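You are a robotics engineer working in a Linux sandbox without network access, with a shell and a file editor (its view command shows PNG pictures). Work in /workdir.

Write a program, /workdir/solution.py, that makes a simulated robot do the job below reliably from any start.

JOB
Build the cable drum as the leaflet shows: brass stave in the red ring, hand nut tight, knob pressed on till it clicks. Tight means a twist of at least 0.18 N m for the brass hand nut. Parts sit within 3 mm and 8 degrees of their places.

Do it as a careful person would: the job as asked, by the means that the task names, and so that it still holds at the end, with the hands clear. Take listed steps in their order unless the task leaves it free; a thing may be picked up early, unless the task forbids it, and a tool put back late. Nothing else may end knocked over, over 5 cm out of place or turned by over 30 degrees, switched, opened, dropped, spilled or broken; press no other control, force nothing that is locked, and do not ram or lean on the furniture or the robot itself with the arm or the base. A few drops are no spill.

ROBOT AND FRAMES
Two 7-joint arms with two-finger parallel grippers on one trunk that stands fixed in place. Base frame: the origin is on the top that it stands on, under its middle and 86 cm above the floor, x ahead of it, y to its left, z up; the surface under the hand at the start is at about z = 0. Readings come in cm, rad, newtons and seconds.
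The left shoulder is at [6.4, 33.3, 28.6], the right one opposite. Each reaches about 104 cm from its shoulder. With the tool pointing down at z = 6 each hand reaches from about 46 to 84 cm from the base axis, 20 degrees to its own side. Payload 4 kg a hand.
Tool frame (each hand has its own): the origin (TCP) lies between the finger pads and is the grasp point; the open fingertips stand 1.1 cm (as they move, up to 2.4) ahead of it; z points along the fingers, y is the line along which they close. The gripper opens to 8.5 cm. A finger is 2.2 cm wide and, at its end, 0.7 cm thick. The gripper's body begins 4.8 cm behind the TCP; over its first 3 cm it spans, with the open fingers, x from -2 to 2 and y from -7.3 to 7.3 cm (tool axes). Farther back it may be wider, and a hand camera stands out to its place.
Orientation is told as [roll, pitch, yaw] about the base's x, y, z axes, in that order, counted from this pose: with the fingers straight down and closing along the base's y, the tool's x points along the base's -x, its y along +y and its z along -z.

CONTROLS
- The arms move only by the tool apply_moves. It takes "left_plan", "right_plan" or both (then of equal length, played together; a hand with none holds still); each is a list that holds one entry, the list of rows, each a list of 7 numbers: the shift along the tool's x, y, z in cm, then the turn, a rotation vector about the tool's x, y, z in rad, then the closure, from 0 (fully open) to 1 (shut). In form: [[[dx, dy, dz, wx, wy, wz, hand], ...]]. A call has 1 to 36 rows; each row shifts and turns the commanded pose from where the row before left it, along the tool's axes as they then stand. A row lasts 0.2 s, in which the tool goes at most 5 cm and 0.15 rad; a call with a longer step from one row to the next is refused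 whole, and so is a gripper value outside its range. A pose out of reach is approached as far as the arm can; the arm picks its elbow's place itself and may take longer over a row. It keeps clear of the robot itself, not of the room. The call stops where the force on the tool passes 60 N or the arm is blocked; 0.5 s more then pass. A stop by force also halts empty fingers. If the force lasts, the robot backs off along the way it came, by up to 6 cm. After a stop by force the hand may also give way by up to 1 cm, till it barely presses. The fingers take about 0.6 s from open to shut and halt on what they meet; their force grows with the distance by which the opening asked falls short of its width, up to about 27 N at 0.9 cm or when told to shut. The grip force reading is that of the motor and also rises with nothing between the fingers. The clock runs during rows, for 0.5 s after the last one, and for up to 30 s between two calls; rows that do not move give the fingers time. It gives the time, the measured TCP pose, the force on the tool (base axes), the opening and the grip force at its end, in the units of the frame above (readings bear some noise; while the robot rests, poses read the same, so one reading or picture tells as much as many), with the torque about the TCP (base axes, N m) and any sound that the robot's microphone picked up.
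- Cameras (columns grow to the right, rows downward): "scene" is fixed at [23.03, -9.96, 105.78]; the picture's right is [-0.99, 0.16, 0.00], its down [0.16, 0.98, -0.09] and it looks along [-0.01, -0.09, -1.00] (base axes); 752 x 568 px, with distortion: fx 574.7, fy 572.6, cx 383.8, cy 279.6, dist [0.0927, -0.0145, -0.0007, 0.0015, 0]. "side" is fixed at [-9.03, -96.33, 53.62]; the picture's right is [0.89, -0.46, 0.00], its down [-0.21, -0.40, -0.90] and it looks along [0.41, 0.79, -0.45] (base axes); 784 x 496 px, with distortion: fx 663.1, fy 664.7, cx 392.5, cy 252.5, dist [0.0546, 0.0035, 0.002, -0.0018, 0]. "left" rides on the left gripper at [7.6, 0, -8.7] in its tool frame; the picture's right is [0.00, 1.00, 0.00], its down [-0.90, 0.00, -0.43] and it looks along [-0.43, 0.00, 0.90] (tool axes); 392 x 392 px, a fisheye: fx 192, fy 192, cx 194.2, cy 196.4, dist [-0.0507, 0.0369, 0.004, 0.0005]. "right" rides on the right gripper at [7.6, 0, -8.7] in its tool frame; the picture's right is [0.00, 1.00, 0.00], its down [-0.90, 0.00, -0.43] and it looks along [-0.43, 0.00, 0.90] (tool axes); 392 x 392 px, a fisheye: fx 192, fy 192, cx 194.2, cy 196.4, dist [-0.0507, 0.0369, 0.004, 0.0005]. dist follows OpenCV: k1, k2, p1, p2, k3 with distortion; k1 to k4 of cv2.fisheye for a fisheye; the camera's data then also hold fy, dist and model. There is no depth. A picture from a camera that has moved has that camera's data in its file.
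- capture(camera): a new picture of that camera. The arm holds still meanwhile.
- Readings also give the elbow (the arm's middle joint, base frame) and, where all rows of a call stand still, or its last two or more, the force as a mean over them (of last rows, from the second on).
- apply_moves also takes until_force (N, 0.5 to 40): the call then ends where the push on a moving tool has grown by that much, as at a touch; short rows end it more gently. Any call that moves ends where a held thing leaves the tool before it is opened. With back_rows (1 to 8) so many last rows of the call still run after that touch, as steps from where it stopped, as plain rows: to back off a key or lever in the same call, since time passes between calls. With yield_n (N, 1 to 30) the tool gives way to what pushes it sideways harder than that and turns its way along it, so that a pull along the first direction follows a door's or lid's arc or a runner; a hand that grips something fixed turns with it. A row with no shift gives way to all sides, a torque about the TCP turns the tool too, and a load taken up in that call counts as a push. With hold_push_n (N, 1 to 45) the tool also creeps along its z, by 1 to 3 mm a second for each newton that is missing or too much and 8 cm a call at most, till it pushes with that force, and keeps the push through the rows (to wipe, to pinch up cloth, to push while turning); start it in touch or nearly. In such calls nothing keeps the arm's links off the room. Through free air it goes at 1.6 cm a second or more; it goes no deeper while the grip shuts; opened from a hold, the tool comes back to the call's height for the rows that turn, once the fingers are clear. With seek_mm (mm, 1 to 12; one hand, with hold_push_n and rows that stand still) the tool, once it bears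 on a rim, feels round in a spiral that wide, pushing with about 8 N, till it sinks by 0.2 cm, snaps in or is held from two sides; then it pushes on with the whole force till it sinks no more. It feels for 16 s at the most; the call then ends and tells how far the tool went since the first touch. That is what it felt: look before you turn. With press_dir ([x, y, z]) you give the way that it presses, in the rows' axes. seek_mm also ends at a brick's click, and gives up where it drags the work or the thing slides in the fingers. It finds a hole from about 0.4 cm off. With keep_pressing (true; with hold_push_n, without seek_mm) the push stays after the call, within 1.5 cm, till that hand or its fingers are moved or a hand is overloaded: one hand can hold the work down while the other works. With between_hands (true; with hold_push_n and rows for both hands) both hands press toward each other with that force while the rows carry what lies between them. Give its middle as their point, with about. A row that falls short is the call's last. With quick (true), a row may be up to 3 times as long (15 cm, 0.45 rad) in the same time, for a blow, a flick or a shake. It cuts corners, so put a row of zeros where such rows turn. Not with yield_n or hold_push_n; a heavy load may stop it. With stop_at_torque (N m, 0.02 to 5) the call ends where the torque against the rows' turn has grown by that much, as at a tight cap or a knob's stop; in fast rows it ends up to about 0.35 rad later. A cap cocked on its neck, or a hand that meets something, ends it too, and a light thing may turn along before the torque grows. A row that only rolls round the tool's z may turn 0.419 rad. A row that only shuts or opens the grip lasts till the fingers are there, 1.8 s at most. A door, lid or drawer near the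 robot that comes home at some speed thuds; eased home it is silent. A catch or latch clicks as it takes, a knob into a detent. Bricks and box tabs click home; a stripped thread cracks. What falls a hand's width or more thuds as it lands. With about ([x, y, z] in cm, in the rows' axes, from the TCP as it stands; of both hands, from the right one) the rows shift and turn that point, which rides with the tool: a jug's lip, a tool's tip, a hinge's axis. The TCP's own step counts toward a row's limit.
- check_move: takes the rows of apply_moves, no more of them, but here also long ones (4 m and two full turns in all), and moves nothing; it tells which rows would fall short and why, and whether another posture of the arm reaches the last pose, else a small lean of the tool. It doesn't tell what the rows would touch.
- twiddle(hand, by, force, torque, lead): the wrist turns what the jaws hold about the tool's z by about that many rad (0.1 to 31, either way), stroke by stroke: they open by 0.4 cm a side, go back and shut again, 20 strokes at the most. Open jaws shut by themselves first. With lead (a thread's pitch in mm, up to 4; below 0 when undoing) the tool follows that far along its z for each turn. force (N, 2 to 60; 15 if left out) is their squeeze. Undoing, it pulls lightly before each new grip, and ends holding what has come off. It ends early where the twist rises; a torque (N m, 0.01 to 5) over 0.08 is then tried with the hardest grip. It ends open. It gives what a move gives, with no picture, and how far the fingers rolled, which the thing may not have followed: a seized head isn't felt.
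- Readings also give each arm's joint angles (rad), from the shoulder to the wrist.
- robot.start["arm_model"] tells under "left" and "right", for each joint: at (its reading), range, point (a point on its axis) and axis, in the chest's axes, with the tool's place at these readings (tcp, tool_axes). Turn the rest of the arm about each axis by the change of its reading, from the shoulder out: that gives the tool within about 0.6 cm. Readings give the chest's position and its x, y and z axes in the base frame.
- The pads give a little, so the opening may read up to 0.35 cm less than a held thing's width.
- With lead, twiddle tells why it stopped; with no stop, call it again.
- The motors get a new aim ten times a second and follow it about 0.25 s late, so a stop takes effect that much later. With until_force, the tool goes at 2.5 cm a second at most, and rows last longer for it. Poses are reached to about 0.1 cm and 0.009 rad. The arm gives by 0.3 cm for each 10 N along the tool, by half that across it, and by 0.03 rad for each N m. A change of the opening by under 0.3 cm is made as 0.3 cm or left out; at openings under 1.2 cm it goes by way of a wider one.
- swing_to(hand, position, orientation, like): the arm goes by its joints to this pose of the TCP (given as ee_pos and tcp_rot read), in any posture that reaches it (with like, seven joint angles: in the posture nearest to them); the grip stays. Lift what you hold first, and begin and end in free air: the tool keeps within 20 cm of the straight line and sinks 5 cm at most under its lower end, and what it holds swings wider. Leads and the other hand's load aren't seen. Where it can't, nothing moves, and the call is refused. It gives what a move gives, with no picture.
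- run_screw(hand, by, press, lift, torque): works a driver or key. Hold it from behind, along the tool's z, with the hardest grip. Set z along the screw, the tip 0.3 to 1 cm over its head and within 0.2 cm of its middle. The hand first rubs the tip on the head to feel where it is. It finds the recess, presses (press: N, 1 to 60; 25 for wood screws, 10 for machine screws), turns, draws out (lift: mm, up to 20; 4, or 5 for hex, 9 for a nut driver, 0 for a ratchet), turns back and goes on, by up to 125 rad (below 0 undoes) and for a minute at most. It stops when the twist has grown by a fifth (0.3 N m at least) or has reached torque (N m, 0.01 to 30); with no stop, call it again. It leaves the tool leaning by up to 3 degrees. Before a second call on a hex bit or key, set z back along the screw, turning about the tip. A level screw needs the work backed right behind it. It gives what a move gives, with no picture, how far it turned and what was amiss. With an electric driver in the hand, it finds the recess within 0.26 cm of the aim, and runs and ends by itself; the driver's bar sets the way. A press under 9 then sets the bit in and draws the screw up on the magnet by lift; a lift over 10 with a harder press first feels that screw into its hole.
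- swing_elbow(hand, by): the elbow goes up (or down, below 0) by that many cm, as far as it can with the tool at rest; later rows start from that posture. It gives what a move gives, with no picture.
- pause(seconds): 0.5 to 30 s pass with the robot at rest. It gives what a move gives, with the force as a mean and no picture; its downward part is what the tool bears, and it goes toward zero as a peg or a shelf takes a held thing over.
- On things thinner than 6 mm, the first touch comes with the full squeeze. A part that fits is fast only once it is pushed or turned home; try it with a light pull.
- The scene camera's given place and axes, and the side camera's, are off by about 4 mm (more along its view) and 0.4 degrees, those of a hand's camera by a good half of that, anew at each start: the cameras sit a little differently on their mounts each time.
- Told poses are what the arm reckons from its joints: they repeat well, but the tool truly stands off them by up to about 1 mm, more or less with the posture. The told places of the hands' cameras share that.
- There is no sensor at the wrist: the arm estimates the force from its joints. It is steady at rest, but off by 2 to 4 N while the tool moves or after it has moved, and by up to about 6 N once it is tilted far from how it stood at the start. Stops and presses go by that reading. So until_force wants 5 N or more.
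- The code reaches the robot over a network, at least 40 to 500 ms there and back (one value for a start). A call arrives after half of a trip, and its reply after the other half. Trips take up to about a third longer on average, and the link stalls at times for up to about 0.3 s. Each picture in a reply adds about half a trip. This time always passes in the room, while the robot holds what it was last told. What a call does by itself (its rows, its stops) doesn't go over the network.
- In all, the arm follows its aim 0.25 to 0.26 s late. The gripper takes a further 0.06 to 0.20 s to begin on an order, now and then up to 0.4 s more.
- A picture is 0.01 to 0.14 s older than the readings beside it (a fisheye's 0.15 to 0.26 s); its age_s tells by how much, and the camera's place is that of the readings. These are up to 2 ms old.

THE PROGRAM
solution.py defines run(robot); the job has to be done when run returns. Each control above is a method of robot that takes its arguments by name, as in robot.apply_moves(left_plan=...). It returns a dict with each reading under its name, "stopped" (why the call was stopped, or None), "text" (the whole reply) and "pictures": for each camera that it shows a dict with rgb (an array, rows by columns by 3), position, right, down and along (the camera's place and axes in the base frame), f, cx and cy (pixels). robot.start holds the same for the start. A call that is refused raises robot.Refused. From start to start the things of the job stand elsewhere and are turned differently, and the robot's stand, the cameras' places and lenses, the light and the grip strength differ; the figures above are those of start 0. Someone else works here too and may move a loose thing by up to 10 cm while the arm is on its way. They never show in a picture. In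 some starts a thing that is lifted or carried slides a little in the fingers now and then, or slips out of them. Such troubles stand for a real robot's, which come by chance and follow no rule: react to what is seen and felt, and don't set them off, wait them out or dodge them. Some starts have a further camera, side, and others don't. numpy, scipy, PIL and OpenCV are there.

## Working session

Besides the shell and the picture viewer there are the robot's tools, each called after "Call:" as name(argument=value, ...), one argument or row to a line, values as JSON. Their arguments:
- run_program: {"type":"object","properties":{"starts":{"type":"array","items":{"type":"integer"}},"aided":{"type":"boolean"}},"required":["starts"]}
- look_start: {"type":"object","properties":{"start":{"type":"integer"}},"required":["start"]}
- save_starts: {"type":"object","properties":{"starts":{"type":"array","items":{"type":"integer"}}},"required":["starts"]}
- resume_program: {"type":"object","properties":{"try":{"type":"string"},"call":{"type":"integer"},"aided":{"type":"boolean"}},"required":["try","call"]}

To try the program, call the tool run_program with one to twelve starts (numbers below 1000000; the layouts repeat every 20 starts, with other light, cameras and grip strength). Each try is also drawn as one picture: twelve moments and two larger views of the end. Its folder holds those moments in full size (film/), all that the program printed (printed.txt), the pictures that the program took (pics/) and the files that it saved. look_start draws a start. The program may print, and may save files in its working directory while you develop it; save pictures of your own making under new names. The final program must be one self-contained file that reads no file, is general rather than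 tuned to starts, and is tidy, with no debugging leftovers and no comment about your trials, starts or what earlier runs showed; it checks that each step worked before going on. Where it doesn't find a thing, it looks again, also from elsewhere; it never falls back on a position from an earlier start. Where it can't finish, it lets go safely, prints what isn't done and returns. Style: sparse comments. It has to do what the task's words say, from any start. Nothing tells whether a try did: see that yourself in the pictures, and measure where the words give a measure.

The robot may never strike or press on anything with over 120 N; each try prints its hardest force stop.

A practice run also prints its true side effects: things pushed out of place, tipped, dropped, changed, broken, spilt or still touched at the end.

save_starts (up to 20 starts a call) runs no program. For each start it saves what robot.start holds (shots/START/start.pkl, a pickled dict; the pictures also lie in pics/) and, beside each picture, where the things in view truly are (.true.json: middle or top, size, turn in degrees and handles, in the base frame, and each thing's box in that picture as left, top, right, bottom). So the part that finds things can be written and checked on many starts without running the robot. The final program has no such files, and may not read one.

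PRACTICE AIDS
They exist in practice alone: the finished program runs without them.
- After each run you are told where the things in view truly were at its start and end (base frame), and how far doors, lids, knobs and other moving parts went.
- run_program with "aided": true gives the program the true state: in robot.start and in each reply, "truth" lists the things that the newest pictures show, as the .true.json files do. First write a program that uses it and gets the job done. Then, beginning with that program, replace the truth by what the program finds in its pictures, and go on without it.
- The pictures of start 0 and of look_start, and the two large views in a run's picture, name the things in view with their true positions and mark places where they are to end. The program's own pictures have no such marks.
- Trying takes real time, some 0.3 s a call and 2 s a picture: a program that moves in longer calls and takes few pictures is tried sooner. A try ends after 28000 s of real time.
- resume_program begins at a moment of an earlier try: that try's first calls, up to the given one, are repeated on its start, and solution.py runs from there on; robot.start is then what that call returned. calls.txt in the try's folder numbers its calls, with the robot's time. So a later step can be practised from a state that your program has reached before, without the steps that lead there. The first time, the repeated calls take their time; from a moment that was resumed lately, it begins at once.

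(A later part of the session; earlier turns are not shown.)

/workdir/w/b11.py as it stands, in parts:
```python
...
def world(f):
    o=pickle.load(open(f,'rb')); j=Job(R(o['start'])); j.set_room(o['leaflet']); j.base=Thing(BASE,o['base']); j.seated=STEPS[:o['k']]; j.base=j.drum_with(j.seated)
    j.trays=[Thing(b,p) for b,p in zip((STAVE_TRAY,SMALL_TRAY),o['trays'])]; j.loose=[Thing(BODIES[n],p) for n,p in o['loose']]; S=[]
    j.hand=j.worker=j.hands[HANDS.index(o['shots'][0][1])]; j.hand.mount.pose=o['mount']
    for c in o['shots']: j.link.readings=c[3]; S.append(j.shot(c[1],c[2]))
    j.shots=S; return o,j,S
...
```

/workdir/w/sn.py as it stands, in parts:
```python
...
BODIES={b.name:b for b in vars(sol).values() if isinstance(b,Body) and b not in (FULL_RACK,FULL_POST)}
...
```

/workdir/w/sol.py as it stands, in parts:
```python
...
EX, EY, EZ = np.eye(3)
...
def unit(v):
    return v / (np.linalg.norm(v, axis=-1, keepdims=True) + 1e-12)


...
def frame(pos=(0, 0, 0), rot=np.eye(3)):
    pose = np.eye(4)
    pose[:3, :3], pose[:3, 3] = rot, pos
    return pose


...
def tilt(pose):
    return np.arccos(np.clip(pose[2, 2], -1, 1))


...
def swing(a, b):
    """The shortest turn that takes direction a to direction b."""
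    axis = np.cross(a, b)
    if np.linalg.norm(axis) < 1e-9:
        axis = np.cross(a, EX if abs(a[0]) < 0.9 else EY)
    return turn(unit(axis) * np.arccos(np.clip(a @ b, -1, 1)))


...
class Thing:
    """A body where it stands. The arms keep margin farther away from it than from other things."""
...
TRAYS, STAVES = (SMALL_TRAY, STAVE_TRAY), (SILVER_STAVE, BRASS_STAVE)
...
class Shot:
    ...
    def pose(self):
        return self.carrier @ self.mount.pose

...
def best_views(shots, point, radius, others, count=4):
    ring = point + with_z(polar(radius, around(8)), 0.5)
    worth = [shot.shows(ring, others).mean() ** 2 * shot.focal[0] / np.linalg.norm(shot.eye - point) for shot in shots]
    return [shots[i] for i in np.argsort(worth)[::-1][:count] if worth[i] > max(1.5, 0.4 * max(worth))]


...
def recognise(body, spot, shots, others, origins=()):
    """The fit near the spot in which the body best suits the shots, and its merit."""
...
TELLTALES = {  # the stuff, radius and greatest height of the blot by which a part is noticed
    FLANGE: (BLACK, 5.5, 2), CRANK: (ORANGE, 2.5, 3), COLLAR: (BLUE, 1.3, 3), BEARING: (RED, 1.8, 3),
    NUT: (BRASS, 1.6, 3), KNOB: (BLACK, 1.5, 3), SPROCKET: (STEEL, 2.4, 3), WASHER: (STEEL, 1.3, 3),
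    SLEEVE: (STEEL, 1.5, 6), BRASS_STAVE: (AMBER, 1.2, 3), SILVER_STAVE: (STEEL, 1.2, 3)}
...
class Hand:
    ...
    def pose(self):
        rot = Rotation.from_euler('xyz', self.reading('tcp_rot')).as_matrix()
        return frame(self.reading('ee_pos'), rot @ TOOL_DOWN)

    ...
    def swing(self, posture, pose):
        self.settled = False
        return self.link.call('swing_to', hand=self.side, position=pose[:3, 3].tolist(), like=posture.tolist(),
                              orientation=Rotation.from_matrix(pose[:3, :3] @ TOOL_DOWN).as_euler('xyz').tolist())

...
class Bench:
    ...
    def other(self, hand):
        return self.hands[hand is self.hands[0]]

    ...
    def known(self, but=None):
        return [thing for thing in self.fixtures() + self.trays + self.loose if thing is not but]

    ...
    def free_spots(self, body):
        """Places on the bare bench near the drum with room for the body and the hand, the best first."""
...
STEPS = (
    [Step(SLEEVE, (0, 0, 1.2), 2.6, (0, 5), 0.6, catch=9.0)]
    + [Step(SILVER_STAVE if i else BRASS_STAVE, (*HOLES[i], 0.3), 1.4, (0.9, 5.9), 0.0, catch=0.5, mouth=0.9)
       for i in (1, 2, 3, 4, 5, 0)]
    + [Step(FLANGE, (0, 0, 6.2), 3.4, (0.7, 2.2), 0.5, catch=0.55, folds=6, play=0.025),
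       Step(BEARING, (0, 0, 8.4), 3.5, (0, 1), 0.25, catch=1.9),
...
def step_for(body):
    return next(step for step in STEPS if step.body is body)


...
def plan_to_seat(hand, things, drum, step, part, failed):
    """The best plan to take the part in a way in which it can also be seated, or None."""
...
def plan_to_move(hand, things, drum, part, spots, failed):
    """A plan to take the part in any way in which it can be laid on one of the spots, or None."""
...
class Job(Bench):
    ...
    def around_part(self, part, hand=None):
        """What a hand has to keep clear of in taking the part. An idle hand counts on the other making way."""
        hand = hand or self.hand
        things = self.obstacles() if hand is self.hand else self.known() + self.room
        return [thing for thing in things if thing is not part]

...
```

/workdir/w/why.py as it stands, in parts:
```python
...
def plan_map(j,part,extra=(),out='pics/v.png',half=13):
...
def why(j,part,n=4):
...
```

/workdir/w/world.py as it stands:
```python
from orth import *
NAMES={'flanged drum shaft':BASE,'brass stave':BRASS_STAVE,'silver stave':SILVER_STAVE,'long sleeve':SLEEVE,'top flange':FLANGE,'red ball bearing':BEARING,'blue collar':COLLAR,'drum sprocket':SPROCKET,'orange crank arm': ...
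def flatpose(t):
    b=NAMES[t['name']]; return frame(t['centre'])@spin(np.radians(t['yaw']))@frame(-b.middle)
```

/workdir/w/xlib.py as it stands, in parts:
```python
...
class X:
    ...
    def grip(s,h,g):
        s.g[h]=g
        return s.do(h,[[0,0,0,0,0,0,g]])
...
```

```bash
cd /workdir; cat src/30_vision.py src/60_hand.py
```

```text
# ---------------------------------------------------------------- pictures

TOOL_DOWN = np.diag([-1.0, 1.0, -1.0])
TONES = np.array([[1 / 3, 1 / 3, 1 / 3], [0.5, 0, -0.5], [-1.35, 2.35, -1]], np.float32)
MIX = np.array([[0.58, 0.58, 0.58], [1.4, -1.4, 0], [0.7, 0.7, -1.4]], np.float32)


def camera_pose(picture):
    u, _, v = np.linalg.svd(np.column_stack([picture['right'], picture['down'], picture['along']]))
    return frame(picture['position'], u @ v)


def sample(image, uv):
    flat = np.asarray(uv, np.float32).reshape(-1, 2)
    padded = np.zeros((len(flat) // 256 + 1, 256, 2), np.float32)
    padded.reshape(-1, 2)[:len(flat)] = flat
    values = cv2.remap(image, padded, None, cv2.INTER_LINEAR, borderMode=cv2.BORDER_REPLICATE)
    return values.reshape((-1,) + image.shape[2:])[:len(flat)].reshape(uv.shape[:-1] + image.shape[2:])


def likeness(tones, stuff):
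    """From 0 to 1, how much these tones look like the stuff."""
    return np.exp(-0.5 * (((tones - LOOKS[stuff, 0]) / LOOKS[stuff, 1]) ** 2).sum(-1))


class Mount:
    """Where a camera sits on what carries it."""

    def __init__(self, pose):
        self.pose = pose


class Shot:
    """A picture and where it was taken from. Groups of balls that stand in its way are blanked out."""

    def __init__(self, picture, mount, carrier=np.eye(4), blockers=()):
        self.mount, self.carrier = mount, carrier
        self.rgb = np.asarray(picture['rgb'], np.uint8)
        self.focal = np.array([picture['f'], picture.get('fy', picture['f'])])
        self.centre = np.array([picture['cx'], picture['cy']])
        self.fisheye = picture.get('model') == 'fisheye'
        self.dist = np.r_[picture.get('dist', []), np.zeros(5)]
        self.clear = np.zeros(self.rgb.shape[:2], np.uint8)
        self.clear[4:-4, 4:-4] = 1
        if self.fisheye:
            rows, columns = np.indices(self.clear.shape)
            self.clear[np.hypot(columns - self.centre[0], rows - self.centre[1]) > 1.06 * self.focal[0]] = 0
        for balls in blockers:
            self.blank(self.clear, (balls[:, None, :3] + (balls[:, None, 3:] + 0.08) * directions(24)).reshape(-1, 3))

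    def blank(self, mask, points):
        points = points[local(self.pose, points)[:, 2] > 0.5]
        if len(points) > 2:
            cv2.fillConvexPoly(mask, cv2.convexHull(np.rint(self.project(points)).astype(np.int32)), 0)

    def without(self, things):
        """The mask of the pixels that show none of the things."""
        mask = self.clear.copy()
        for thing in things:
            for solid in thing.body.solids:
                self.blank(mask, carry(thing.pose, solid.hull()))
        return cv2.erode(mask, None)

    @cached_property
    def tones(self):
        """Brightness, warmth and tint, balanced on the wood of the bench."""
        tones = np.log(cv2.GaussianBlur(self.rgb.astype(np.float32), (0, 0), 0.7) + 4) @ TONES.T
        wood = tones[((tones > (3.8, 0.12, -0.3)) & (tones < (5.5, 0.6, 0.3))).all(2) & (self.clear > 0)]
        return tones + np.float32(LOOKS[WOOD][0] - (np.median(wood, 0) if len(wood) > 500 else (4.85, 0.22, 0.03)))

    @cached_property
    def mixed(self):
        return self.rgb.astype(np.float32) @ MIX.T

    @cached_property
    def grain(self):
        """The doubled direction of the edge at each pixel, as a vector that is shorter for faint edges."""
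        smooth = cv2.GaussianBlur(self.mixed, (0, 0), 0.7)
        dx, dy = (cv2.Sobel(smooth, cv2.CV_32F, *order, scale=0.125) for order in ((1, 0), (0, 1)))
        xx, xy, yy = (dx * dx).sum(2), (dx * dy).sum(2), (dy * dy).sum(2)
        return np.dstack([xx - yy, 2 * xy]) * (self.clear / (xx + yy + 40))[..., None].astype(np.float32)

    @property
    def pose(self):
        return self.carrier @ self.mount.pose

    @property
    def eye(self):
        return self.pose[:3, 3]

    def project(self, points):
        x, y, z = np.moveaxis(local(self.pose, points), -1, 0)
        k = self.dist
        if self.fisheye:
            r = np.hypot(x, y) + 1e-9
            t = np.minimum(np.arctan2(r, z), 1.4)
            t2 = t * t
            scale = t * (1 + t2 * (k[0] + t2 * (k[1] + t2 * (k[2] + t2 * k[3])))) / r
            u, v = x * scale, y * scale
        else:
            z = np.maximum(z, 0.7 * np.hypot(x, y) + 1e-6)
            x, y = x / z, y / z
            r2 = x * x + y * y
            scale = 1 + r2 * (k[0] + r2 * (k[1] + r2 * k[4]))
            u = x * scale + 2 * k[2] * x * y + k[3] * (r2 + 2 * x * x)
            v = y * scale + k[2] * (r2 + 2 * y * y) + 2 * k[3] * x * y
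        return np.stack([u, v], -1) * self.focal + self.centre

    def slopes(self, points):
        """Pixels of the points and how they move per cm along each axis."""
        uv = self.project(points[:, None] + np.vstack([np.zeros(3), np.eye(3) * 0.01]))
        return uv[:, 0], (uv[:, 1:] - uv[:, :1]) * 100

    def shows(self, points, others=()):
        ok = sample(self.clear, self.project(points)) > 0
        for thing in others:
            ok &= ~thing.hides(points, self.eye)
        return ok

    def tones_at(self, points):
        return sample(self.tones, self.project(points))

    def outline(self, body, pose, others=()):
        """Visible edge points of a body: their places, pixels, image normals and slopes."""
        points, tangents = body.edges(local(pose, self.eye))
        points, tangents = carry(pose, points), tangents @ pose[:3, :3].T
        uv, slopes = self.slopes(points)
        along = np.einsum('ni,nij->nj', tangents, slopes)
        ok = self.shows(points, others) & (np.linalg.norm(along, axis=1) > 0.3 * np.abs(slopes).max((1, 2)))
        return points[ok], uv[ok], unit(along[ok, ::-1] * (1, -1)), slopes[ok]

    def find_edges(self, uv, normals, reach):
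        """How far along each normal the picture has an edge, and how strong that is."""
        steps = np.arange(-reach - 1.5, reach + 1.6, 0.5)
        line = uv[:, None] + normals[:, None] * steps[:, None]
        aside = normals[:, None, ::-1] * (0.8, -0.8)
        profile = sum(sample(self.mixed, line + k * aside) for k in (-1, 0, 1)) / 3
        change = np.linalg.norm(profile[:, 3:] - profile[:, :-3], axis=2) / 1.5
        steps = steps[2:-2] + 0.25
        steps = np.r_[steps[0] - 0.5, steps][1:change.shape[1] - 1]
        before, here, after = change[:, :-2], change[:, 1:-1], change[:, 2:]
        merit = np.sqrt(here) * np.exp(-0.7 * (steps / reach) ** 2) * ((here >= before) & (here > after))
        rows, best = np.arange(len(uv)), merit.argmax(1)
        a, b, c = before[rows, best], here[rows, best], after[rows, best]
        offset = steps[best] + 0.25 * np.clip((a - c) / np.minimum(a - 2 * b + c, -1e-6), -1, 1)
        return offset, b * (merit[rows, best] > 0)


class Fit(Thing):
    """A thing as it was fitted to pictures. support is the share of its edge points that they bear out."""

    def __init__(self, body, pose, support):
        super().__init__(body, pose)
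        self.support = support


FREE = np.array([3, 3, 3, 1, 1, 1])
FLAT = np.array([3, 3, 1e-3, 1e-4, 1e-4, 1])
UNTURNED = np.array([3, 3, 1e-3, 1e-4, 1e-4, 1e-4])
LEANING = np.array([1, 1, 0.05, 0.03, 0.03, 0.05])
ON_A_GUIDE = np.array([0.01, 0.01, 1, 0.01, 0.01, 0.1])
HELD = np.array([0.3, 0.3, 0.005, 0.003, 0.01, 0.1])
HELD_BY_FLATS = np.array([0.3, 0.3, 0.005, 0.003, 0.01, 1e-4])


def fit(body, pose, shots, slack=FREE, reaches=(3, 2, 1.5, 1.5), others=(), axes=np.eye(3), mount=None):
    """Moves a body till its edges lie on those of the shots.

    slack is how far it is expected to shift along and turn about the axes. A mount is corrected along with it.
    """
    slack = np.r_[slack, [0.3] * 3 + [0.01] * 3 if mount else []]
    gone, support = np.zeros(len(slack)), 0.0
    for reach in reaches:
        pivot = carry(pose, body.middle)
        rows, offsets, strengths = [], [], []
        for shot in shots:
            points, uv, normals, slopes = shot.outline(body, pose, others)
            if len(points) < 4:
                continue
            offset, strength = shot.find_edges(uv, normals, reach)
            pull = np.einsum('nij,nj->ni', slopes, normals)
            row = [pull @ axes, np.cross(points - pivot, pull) @ axes]
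            if mount:
                rot = shot.pose[:3, :3] * (shot.mount is mount)
                row += [-pull @ rot, -np.cross(points - shot.eye, pull) @ rot]
            rows.append(np.hstack(row))
            offsets.append(offset)
            strengths.append(strength)
        if not rows:
            break
        rows, offsets, strengths = np.vstack(rows), np.concatenate(offsets), np.concatenate(strengths)
        trust = np.clip((strengths - 2.5) / 9, 0, 1)
        step = np.zeros(len(slack))
        for width in np.geomspace(reach, max(0.3, reach / 5), 5):
            weights = trust / (1 + ((offsets - rows @ step) / width) ** 2) ** 2
            normal = rows.T @ (rows * weights[:, None]) + np.diag(slack ** -2.0)
            step = np.linalg.solve(normal, rows.T @ (weights * offsets) - gone / slack ** 2)
        gone += step
        pose = frame(pivot + axes @ step[:3], turn(axes @ step[3:6])) @ frame(-pivot) @ pose
        if mount:
            mount.pose = mount.pose @ frame(step[6:9], turn(step[9:]))
        support = np.mean(trust * np.exp(-((offsets - rows @ step) / 0.7) ** 2))
    return Fit(body, pose, support)


def slide(body, pose, shots, shifts, others=()):
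    """The best of the shifts (n, 3) for a body to lie along the edges of the shots, and how well it then does."""
    total, count = np.zeros(len(shifts)), 30
    for shot in shots:
        _, uv, normals, slopes = (values[::1 + len(body.rims[0]) // 250] for values in shot.outline(body, pose, others))
        doubled = np.column_stack([normals[:, 0] ** 2 - normals[:, 1] ** 2, 2 * normals[:, 0] * normals[:, 1]])
        total += np.einsum('nsk,nk->s', sample(shot.grain, uv[:, None] + shifts @ slopes), doubled)
        count += len(uv)
    return frame(shifts[total.argmax()]) @ pose, total.max() / count


def window(across, pitch, heights=(0,)):
    line = np.arange(-round(across / pitch), round(across / pitch) + 1) * pitch
    return np.array(list(itertools.product(line, line, heights)))


def colouring(thing, shots, others=()):
    """From 0 to 1, how well the colours in the shots suit the thing."""
    total, count = 0.0, 1e-6
    for shot in shots:
        points, normals, stuffs = thing.body.faces(local(thing.pose, shot.eye))
        points, normals = carry(thing.pose, points), normals @ thing.pose[:3, :3].T
        ways = unit(shot.eye - points)
        facing = (ways * normals).sum(1)
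        stuffs = np.where(2 * facing * normals[:, 2] < ways[:, 2], MIRRORING_BENCH[stuffs], stuffs)
        facing *= shot.shows(points, others)
        total, count = total + facing @ likeness(shot.tones_at(points), stuffs), count + facing.sum()
    return total / count


# ---------------------------------------------------------------- the robot

OPEN, TOUCH = 8.52, 8
HAND_CAMERA = frame((7.58, 0, -8.73), Rotation.from_euler('xyz', (-0.4437, 0, np.pi / 2)).as_matrix())
TRUNK = [rod((0, 0, 0), (0, 0, 5), 4.9), rod((0, 0, 5), (0, 0, 9), 3.5), rod((-1.2, 0, 11), (-30, 0, 130), 2.4),
         Thing(Body('bracket', [box(-12.5, 6.6, -3.1, 3.1, 8.5, 13)]), np.eye(4))]


def stages(start, end, pace=1.0, roll=0.13):
    """Poses along the straight way from start to end, at most pace cm and roll rad apart."""
    distance, angle = apart(start, end)
    count = int(max(distance / pace, angle / roll)) + 1
    return [between(start, end, (i + 1) / count) for i in range(count)]


class Link:
    """The robot with its latest readings and what it has heard."""

    def __init__(self, robot):
        self.robot, self.readings, self.sounds = robot, robot.start, ''

    def call(self, control, **arguments):
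        try:
            self.readings = getattr(self.robot, control)(**arguments)
        except self.robot.Refused as refusal:
            raise Unreachable(f'{control} was refused: {refusal}') from refusal
        self.sounds += str(self.readings.get('heard') or '')
        return self.readings['stopped']


class Hand:
    """One arm with its gripper and camera. load is what it holds, placed in the tool frame."""

    def __init__(self, link, side):
        self.link, self.side = link, side
        start = link.readings
        chest = frame(start['chest position'], np.array(start['chest axes']).T)
        self.arm = Arm(start['arm_model'][side], chest)
        self.mount = Mount(HAND_CAMERA)
        self.closure, self.load, self.settled = 0.0, None, True
        foot = self.arm.points[0] * (1, 1, 0)
        self.column = [rod(foot, foot + 22 * EZ, 5.0), rod(foot + 22 * EZ, foot + 34 * EZ, 7.0)]

    def reading(self, name):
        return np.array(self.link.readings[f'{self.side}_{name}'], float)

    @property
    def pose(self):
        rot = Rotation.from_euler('xyz', self.reading('tcp_rot')).as_matrix()
        return frame(self.reading('ee_pos'), rot @ TOOL_DOWN)

    @property
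    def posture(self):
        return self.reading('joint angles')

    @property
    def gap(self):
        return float(self.reading('finger_gap'))

    @property
    def balls(self):
        return hand_balls(self.gap, self.load)

    def as_obstacle(self):
        shoulder, elbow, wrist = self.arm.joints(self.arm.links(self.posture))[0][1::2]
        ends = ((shoulder, elbow, 7), (elbow, wrist, 6.5), (wrist, carry(self.pose, -3 * EZ), 9.5))
        return self.column + [rod(a - 6 * unit(b - a), b + 6 * unit(b - a), radius, 2.0) for a, b, radius in ends]

    def as_blockers(self, jaws_only):
        pieces = jaw_pieces(round(self.gap, 1)) + ([] if jaws_only else [WRIST])
        limbs = np.column_stack([self.arm.limbs(self.posture), LIMB_RADII])
        return ([np.column_stack([placed(self.pose, piece), piece[:, 3]]) for piece in pieces]
                + ([] if jaws_only else [limbs[:5], limbs[4:]]))

    def follow(self, poses, **options):
        """Leads the tool through the poses, one a row. Gives the reason if it was stopped."""
        self.settled = False
        for first in range(0, len(poses), 34):
            rows, last = [], self.pose
            for pose in poses[first:first + 34]:
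                step = inverse(last) @ pose
                rows.append([*map(float, step[:3, 3]), *map(float, turn_vector(step[:3, :3])), self.closure])
                last = pose
            stopped = self.link.call('apply_moves', **{f'{self.side}_plan': [rows]}, **options)
            if stopped:
                return stopped
        return None

    def glide(self, *goals, pace=3.0, **options):
        ways = [stages(a, b, pace) for a, b in zip([self.pose, *goals], goals)]
        return self.follow(sum(ways, []), **options)

    def ease(self, *goals, pace=1.0):
        """Glides to the goals, and raises Trouble at a touch."""
        stopped = self.glide(*goals, pace=pace, until_force=TOUCH)
        if stopped:
            raise Trouble(f'the hand was stopped: {stopped}')

    @property
    def twist(self):
        """The torque against a clockwise turn, seen from above. It is off by an amount that changes slowly."""
        return self.reading('torque')[2]

    @property
    def holds(self):
        return self.load is not None and self.gap > 0.3

    @property
    def held(self):
        return Thing(self.load.body, self.pose @ self.load.pose)

    def open_to(self, gap):
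        self.closure = float(np.clip(1 - gap / OPEN, 0, 1))
        return self.follow([self.pose])

    def swing(self, posture, pose):
        self.settled = False
        return self.link.call('swing_to', hand=self.side, position=pose[:3, 3].tolist(), like=posture.tolist(),
                              orientation=Rotation.from_matrix(pose[:3, :3] @ TOOL_DOWN).as_euler('xyz').tolist())

    def traced(self, things, posture, poses, balls, room):
        """The posture at the end of a glide through the poses, if that keeps room from the things."""
        path = self.arm.trace(posture, poses)
        return path[-1] if path is not None and self.arm.clearance(things, path[1:], balls).min() > room else None

    def travel(self, things, posture):
        """Goes to the posture by a clear way: along straight lines where the arm can, else by its joints."""
        for via in self.arm.route(things, self.posture, posture, self.balls):
            pose = self.arm.tool(via)
            room = min(1.8, self.arm.clearance(things, np.array([self.posture, via]), self.balls).min() - 0.2)
            end = self.traced(things, self.posture, stages(self.pose, pose, 1.5, 0.07), self.balls, room)
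            if end is not None and np.abs(end - via).max() < 0.25:
                stopped = self.glide(pose, pace=2.0 if self.load else 4.0)
            else:
                stopped = self.swing(via, pose)
            if stopped:
                raise Trouble(f'the arm was stopped on its way: {stopped}')

    def options(self, things, goals, costs, balls, room, start=None):
        """(cost, goal's index, posture) for the goals that can be reached with room to spare, the cheapest first."""
        goals, costs = np.asarray(goals), np.asarray(costs, float)
        index = np.flatnonzero(hand_clearance(things, goals, balls, room + 0.1) > room)
        if not len(index):
            return []
        postures = self.arm.postures(goals[index])
        row, column = np.nonzero(~np.isnan(postures[..., 0]))
        index, postures = index[row], postures[row, column]
        gaps = clearance(things, self.arm.limbs(postures), LIMB_RADII, 6.0)
        steps = np.abs(postures - (self.posture if start is None else start))
        costs = (costs[index] + self.arm.strain(postures) + 0.1 * (6 - gaps) + 0.25 * steps.max(1) + 0.05 * steps.sum(1)
                 + 0.4 * np.abs(postures[:, 2]))
        return [(costs[i], index[i], postures[i]) for i in np.argsort(costs) if gaps[i] > 1.5]

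    def viewpoints(self, target, distance):
        """Tool poses from which the camera has the target well in view, and how far each leans."""
        leans = [np.zeros(3)] + list(with_z(polar(0.4, around(6)), 0))
        rots = np.array([turn(lean) @ turn(EZ * yaw) @ TOOL_DOWN for lean in leans for yaw in around(12)])
        reach = self.mount.pose[:3, 3] + distance * unit(np.array((-0.15, 0, 1)))
        return np.array([frame(target - rot @ reach, rot) for rot in rots]), np.arccos(-rots[:, 2, 2].clip(-1, 1))
```

```bash
cd /workdir; cat w/why.py; cat w/m1.py; cat w/t9.py
```

```text
"""why.py SNAP x y z tilt : clearances of the best grips on the lost part (refitted near x,y,z), with a map"""
from sn import *
def plan_map(j,part,extra=(),out='pics/v.png',half=13):
    k=24; c=part.middle[:2]; im=np.full((2*half*k,2*half*k,3),255,np.uint8)
    things=[t for t in j.known()+j.room if t is not part]
    S=sorted(((carry(t.pose,s.hull()),t) for t in things+[part] for s in t.body.solids),key=lambda p:p[0][:,2].max())
    for h,t in S:
        if h[:,2].min()>25: continue
        uv=np.rint(((h[:,:2]-c)*(1,-1)+half)*k).astype(np.int32); z=h[:,2].max(); col=(0,0,255) if t is part else (int(max(0,230-z*14)),)*3
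        if t in j.room or z>20: cv2.polylines(im,[cv2.convexHull(uv)],True,(255,0,0),2)
        else: cv2.fillConvexPoly(im,cv2.convexHull(uv),col)
    for p in extra: cv2.circle(im,tuple(np.rint(((p[:2]-c)*(1,-1)+half)*k).astype(int)),3,(0,160,0),-1)
    if out: cv2.imwrite(out,im)
    return im
def why(j,part,n=4):
    things=[t for t in j.known()+j.room if t is not part]; near=[t for t in things if t.distance(part.middle)<25]; res=[]
    for g in step_for(part.body).any_grips:
        balls=sweep_balls(g.opening,g.width)
        for pose in alike(part):
            tools=pose@g.poses; tools=tools[tools[:,2,2]<0.1]
            if not len(tools): continue
            c=hand_clearance(near,tools,balls,1.0); i=c.argmax(); res.append((c[i],g,tools[i],balls))
    res.sort(key=lambda r:-r[0])
    for c,g,tool,balls in res[:n]:
        print('clear %.2f cost %.1f w %.1f/%.1f'%(c,g.cost,g.width,g.opening),'z',tool[:3,2],'y',tool[:3,1],{t.body.name[:9]:round(float(hand_clearance([t],tool[None],balls,1.0,-99)[0]),2) for t in near if hand_clearance([t],tool[None],balls,1.0,-99)[0]<.5},'floor %.2f'%hand_clearance([],tool[None],balls,1.0)[0])
def case(name):
    j,Z=snap(name); run,s,c=name.split('_'); M=pickle.load(open(f'runs/{run}_start{s}/marks.pkl','rb'))
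    if j.lost is not None and (m:=[m for m in M if m[0]=='found' and m[1] in (int(c),int(c)-1,int(c)+1)]): part=Thing(j.lost.body,m[0][3][0][1]); j.loose.insert(0,part); j.lost=None
    else: part=j.loose[0]
    return j,part
if __name__=='__main__':
    ims=[]
    for name in sys.argv[1:]:
        j,part=case(name); print(name,part.body.name,part.middle,local(j.leaflet,part.middle),np.degrees(tilt(part.pose))); why(j,part); ims.append(plan_map(j,part,out=None))
    cv2.imwrite('pics/v.png',np.hstack(ims))
# random resting places of a dropped part: can it be taken?
import subprocess,sys; subprocess.run([sys.executable,'w/build.py'])
from t9 import *
import sol
def rest(body,pose,things):
    things=[t for t in things if t.distance(carry(pose,body.middle)+EZ)<body.reach+2]
    best=None
    for p in np.radians(np.arange(-30,31,3)):
        ax=np.cross(EZ,pose[:3,2]) if tilt(pose)>.5 else pose[:3,1]; mid=carry(pose,body.middle); P=frame(mid,turn(unit(ax)*p))@frame(-mid)@pose
        pts=carry(P,np.vstack([body.hull,body.skin[0]])[::2]); zs=np.arange(0,2.6,.05)-pts[:,2].min()
        ok=clearance(things,pts[None]+zs[:,None,None]*EZ,0.,limit=.1,floor=-9)>0
        if not ok[-1]: return None
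        z=zs[len(ok)-np.argmin(ok[::-1])] if not ok.all() else zs[0]
        if best is None or z<best[0]-1e-6: best=z,raised(P,z),p
    return best[1] if abs(best[2])<.5 else None
def scene(k,name):
    rng=np.random.default_rng(k); s=k%20; m,b=setup(s); b.__class__=Fake; B.append(b); b.line=''; m.r['stopped']=None
    n=int(rng.integers(1,7)) if name=='stave' else [x.body.name for x in STEPS].index(name)
    for st in STEPS[:n]:
        b.loose.remove([t for t in b.loose if t.body is st.body][0]); b.on_its_seat(st)
    st=STEPS[n]; src=[t for t in b.loose if t.body is st.body][0]; b.loose.remove(src)
    while True:
        u=max(rng.uniform(-1,1.1),0); at=src.middle*(1-u)+carry(b.base.pose@st.seat,np.zeros(3))*u+rng.normal(0,4.5,3); at[2]=0
        tl=np.radians({KNOB:104,SLEEVE:90,COLLAR:90*rng.integers(2),NUT:rng.choice([0,90,180])}.get(st.body,90 if st.body.height>4 else 0))
        pose=frame(at)@spin(rng.uniform(0,6.3))@frame(rot=turn(EY*tl))@frame(-st.body.middle)
        pose=rest(st.body,pose,b.known()+b.room)
        if pose is not None: break
    part=Thing(st.body,pose); b.t=time.time(); b.loose.insert(0,part); return m,b,st,part
def one(k):
    m,b,st,part=scene(k,sys.argv[1]); t0=time.time(); res='-'
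    if plan_to_seat(b.hand,b.around_part(part),b.base,st,part,[]): res='seat'
    else:
        spots=b.free_spots(st.body)
        for h in (b.worker,b.other(b.worker)):
            p=plan_to_move(h,b.around_part(part,h),b.base,part,spots,[])
            if p: res=f'move{p.grip.width:.1f}'+'*'*(h is not b.worker); break
        else:
            if hasattr(sol,'plan_to_push') and any(plan_to_push(h,b.around_part(part,h),part,spots,[]) for h in b.hands): res='push'
    r=np.hypot(*(part.middle-b.base.middle)[:2])
    if 1: print(k,res,'r %.1f z %.1f tilt %.0f'%(r,part.middle[2],np.degrees(tilt(part.pose))),'n',STEPS.index(st),[t.body.name[:9] for t in b.known()+b.room if t is not part and t.distance(carry(part.pose,part.body.hull)).min()<1.5],'%.0fs'%(time.time()-t0),flush=True)
    return res
if __name__=='__main__':
    import collections
    with Pool(2) as p: print(collections.Counter(p.map(one,eval(sys.argv[2]),1)))
from world import *
from mock import Mock
import time
from multiprocessing import Pool
R=pickle.load(open('w/found.pkl','rb'))
def setup(s):
    st,log,S=load(rundir(s)); m=Mock(s); m.r=dict(S[-1].r); b=Job(m); b.link.readings=m.r
    r=R[s]; b.set_room(r['leaflet']); b.base=Thing(BASE,CAL[s][1]); b.hand=b.worker=min(b.hands,key=lambda h:np.linalg.norm(h.arm.shoulder-b.base.middle))
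    b.trays=[Thing(STAVE_TRAY,r['trays'][0]),Thing(SMALL_TRAY,r['trays'][1])]; b.shots=csurvey(s)
    b.loose=[Thing(x,r['trays'][0]@frame(a)) for x,a in RACK]+[Thing(x,r[x.name]) for x in (WASHER,FLANGE,CRANK,COLLAR,BEARING,NUT,SPROCKET,KNOB,SLEEVE) if x.name in r]
    return m,b
class Fake(Job):
    def look(s,camera=None): return type('S',(),dict(carrier=s.hand.pose))
    def calibrate(s,shots): pass
    def sight_part(s,part,shots): return part
    def sight_drum(s,*a): return True
    def drum_is_gone(s,*a): return False
    def sight_crank(s): s.looks_at(carry(s.base.pose@step_for(CRANK).seat,3*EX),2)
    def nip_up(s,o): return .4
    def touch_top(s,step): Job.touch_top(s,step); s.link.sounds+='snap'; return 0
    def sight_load(s,*a): return 1
    def search(s,lost): body=lost.body; s.line+=f'->{s.lost.middle[:2].round()}t{np.degrees(tilt(s.lost.pose)):.0f}'; return Thing(body,raised(s.lost.pose,-lowest(body,s.lost.pose)))
    def on_its_seat(s,step): s.lost=None; s.seated.append(step); s.base=s.drum_with(s.seated); return True
    def check_staves(s): s.looks_at(s.base.pose[:3,3]+4*EZ,2,SLANT)
    def take(s,part,plan):
        g=plan.grip.poses[plan.turn]; s.line+=f' {part.body.name[:3]}{plan.cost:.0f}/{np.degrees(np.arctan2(g[2,0],-g[2,2])):.0f}'+('*' if s.hand is not s.worker else '')+('~' if np.hypot(*plan.way[5,:2])>2 else '')
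        s.link.robot.width=plan.grip.width; Job.take(s,part,plan)
    def recover(s):
        Job.recover(s)
_ti=Trouble.__init__
B=[]
def _t(s,m):
    _ti(s,m)
    if 'no clear way' not in m: B[-1].line+=' !'+m
Trouble.__init__=_t
import sol; sol.hexagon_agrees=lambda *a:True
def job(s):
    m,b=setup(s); b.__class__=Fake; B.append(b); b.line=f'{s:2d}'; t0=time.time(); m.r['stopped']=None
    try:
        for st in STEPS:
            if len(sys.argv)>2 and st.body in (SILVER_STAVE,BRASS_STAVE): b.loose.remove([t for t in b.loose if t.body is st.body][0]); b.lost=None; b.on_its_seat(st); continue
            b.install(st)
            if st.body is NUT: b.tighten(st)
            if st.body is KNOB: b.press_on(st)
    except Trouble as e: b.line+=f' FAIL {e}'
    print(b.line,f'{time.time()-t0:.0f}s sim {m.t:.0f}',flush=True)
if __name__=='__main__':
    ss=eval(sys.argv[1]) if len(sys.argv)>1 else range(20)
    with Pool(2) as p: p.map(job,ss,1)
```

```bash
cd /workdir; export OMP_NUM_THREADS=1; ls cases | grep -E "_(80|92|97|87|93):" | tr '\n' ' '; cat > w/c2.py <<'E'
"""c2.py CASE... : can the part of a search case be taken (as the current finder fits it from the true place)?"""
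from b11 import *
from why import why,plan_map
def grips(cid):
    o,j,S=world(f'cases/{cid}.pkl'); body=BODIES[o['name']]; t=o['true']; c=np.array(t['centre']); t0=time.time()
    sh=best_views(S,c,TELLTALES[body][1],j.known()); part,w=recognise(body,c,sh,j.known())
    if cid=='016_97:198':
        part=Thing(body,frame(c,swing(EZ,unit(o['old'][:3,2]*(1,1,0))))@frame(-body.middle))
    j.loose.insert(0,part); st=step_for(body); res='-'
    if body in STAVES: st=STEPS[o['k']]
    if plan_to_seat(j.hand,j.around_part(part),j.base,st,part,[]): res='seat'
    else:
        spots=j.free_spots(body)
        for h in (j.worker,j.other(j.worker)):
            p=plan_to_move(h,j.around_part(part,h),j.base,part,spots,[])
            if p: res=f'move w{p.grip.width:.1f}/{p.grip.opening:.1f} cost {p.cost:.1f} z{(p.pose@p.grip.poses[p.turn])[:3,2]}'+'*'*(h is not j.worker); break
    print(cid,body.name,part.middle,'tilt %.0f'%np.degrees(tilt(part.pose)),'true',c,t['tilt'],res,'%.0fs'%(time.time()-t0),flush=True)
    if res=='-': why(j,part)
    return plan_map(j,part,out=None,half=10)
if __name__=='__main__':
    with Pool(2) as p: ims=p.map(grips,sys.argv[1:],1)
    cv2.imwrite('pics/v.png',np.hstack(ims))
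E
```

```text
016_80:1042.pkl 016_80:1287.pkl 016_80:151.pkl 016_80:195.pkl 016_80:247.pkl 016_80:294.pkl 016_80:321.pkl 016_80:434.pkl 016_80:480.pkl 016_80:52.pkl 016_80:572.pkl 016_80:617.pkl 016_80:726.pkl 016_80:755.pkl 016_80:785.pkl 016_80:99.pkl 016_87:108.pkl 016_87:161.pkl 016_87:230.pkl 016_87:276.pkl 016_87:318.pkl 016_87:369.pkl 016_87:422.pkl 016_87:472.pkl 016_87:537.pkl 016_87:588.pkl 016_87:633.pkl 016_87:648.pkl 016_87:663.pkl 016_87:678.pkl 016_87:693.pkl 016_87:708.pkl 016_87:85.pkl 016_87:853.pkl 016_92:105.pkl 016_92:216.pkl 016_92:325.pkl 016_92:36.pkl 016_92:361.pkl 016_92:433.pkl 016_92:487.pkl 016_92:52.pkl 016_92:647.pkl 016_93:150.pkl 016_93:203.pkl 016_93:284.pkl 016_93:384.pkl 016_93:458.pkl 016_93:502.pkl 016_97:198.pkl 016_97:243.pkl 016_97:331.pkl 016_97:407.pkl 016_97:547.pkl 016_97:558.pkl 
```

```bash
cd /workdir; export OMP_NUM_THREADS=1; time python3 w/c2.py 016_80:247 016_92:647 016_97:198 016_87:588 016_93:284
```

```text
016_92:647 knob [28.66 19.09  1.68] tilt 136 true [28.6 19.2  1.7] 137 move w3.0/4.8 cost 5.8 z[ 0.01 -0.07 -1.  ] 32s
016_97:198 silver stave [51.3  6.6  0.7] tilt 90 true [51.3  6.6  0.7] 90 - 221s
016_80:247 silver stave [36.59 -6.06  0.69] tilt 90 true [36.6 -6.   0.7] 90 - 272s
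clear -0.58 cost 2.6 w 6.8/7.1 z [ 0.44 -0.75 -0.49] y [-0.86 -0.51 -0.  ] {'leaflet': 0.24, 'tins and ': 0.02} floor -0.30
clear -0.58 cost 2.6 w 6.8/7.6 z [ 0.44 -0.75 -0.49] y [-0.86 -0.51 -0.  ] {'leaflet': -0.02, 'tins and ': -0.06} floor -0.30
clear -0.63 cost 3.3 w 6.8/7.1 z [ 0.44 -0.75 -0.49] y [-0.86 -0.51 -0.  ] {'leaflet': 0.15, 'tins and ': -0.59} floor 0.31
clear -0.67 cost 1.4 w 6.8/8.6 z [ 0.44 -0.75 -0.49] y [-0.86 -0.51 -0.  ] {'leaflet': -0.43, 'tins and ': -0.07} floor -0.54
016_87:588 crank arm [ 37.39 -44.15   1.07] tilt 169 true [ 37.4 -44.2   1. ] 172 move w2.4/4.2 cost 4.0 z[-0.48  0.61 -0.63] 17s
016_93:284 top flange [41.93 28.5   4.83] tilt 43 true [41.9 28.5  4.9] 43 seat 7s
clear -0.04 cost 4.0 w 1.4/1.8 z [-0.09  0.23 -0.97] y [-0.35  0.9   0.25] {'drum shaf': 0.06, 'tray of s': 0.03} floor -0.04
clear -0.04 cost 4.0 w 1.4/1.8 z [-0.09  0.23 -0.97] y [ 0.35 -0.9  -0.25] {'drum shaf': 0.06, 'tray of s': 0.03} floor -0.04
clear -0.08 cost 4.0 w 1.4/1.8 z [ 0.   -0.01 -1.  ] y [ 0.36 -0.93  0.01] {'drum shaf': 0.18, 'tray of s': -0.08} floor 0.30
clear -0.08 cost 4.0 w 1.4/1.8 z [ 0.   -0.01 -1.  ] y [-0.36  0.93 -0.01] {'drum shaf': 0.18, 'tray of s': -0.08} floor 0.30
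real	5m5.059s
user	9m57.103s
sys	0m0.411s
```

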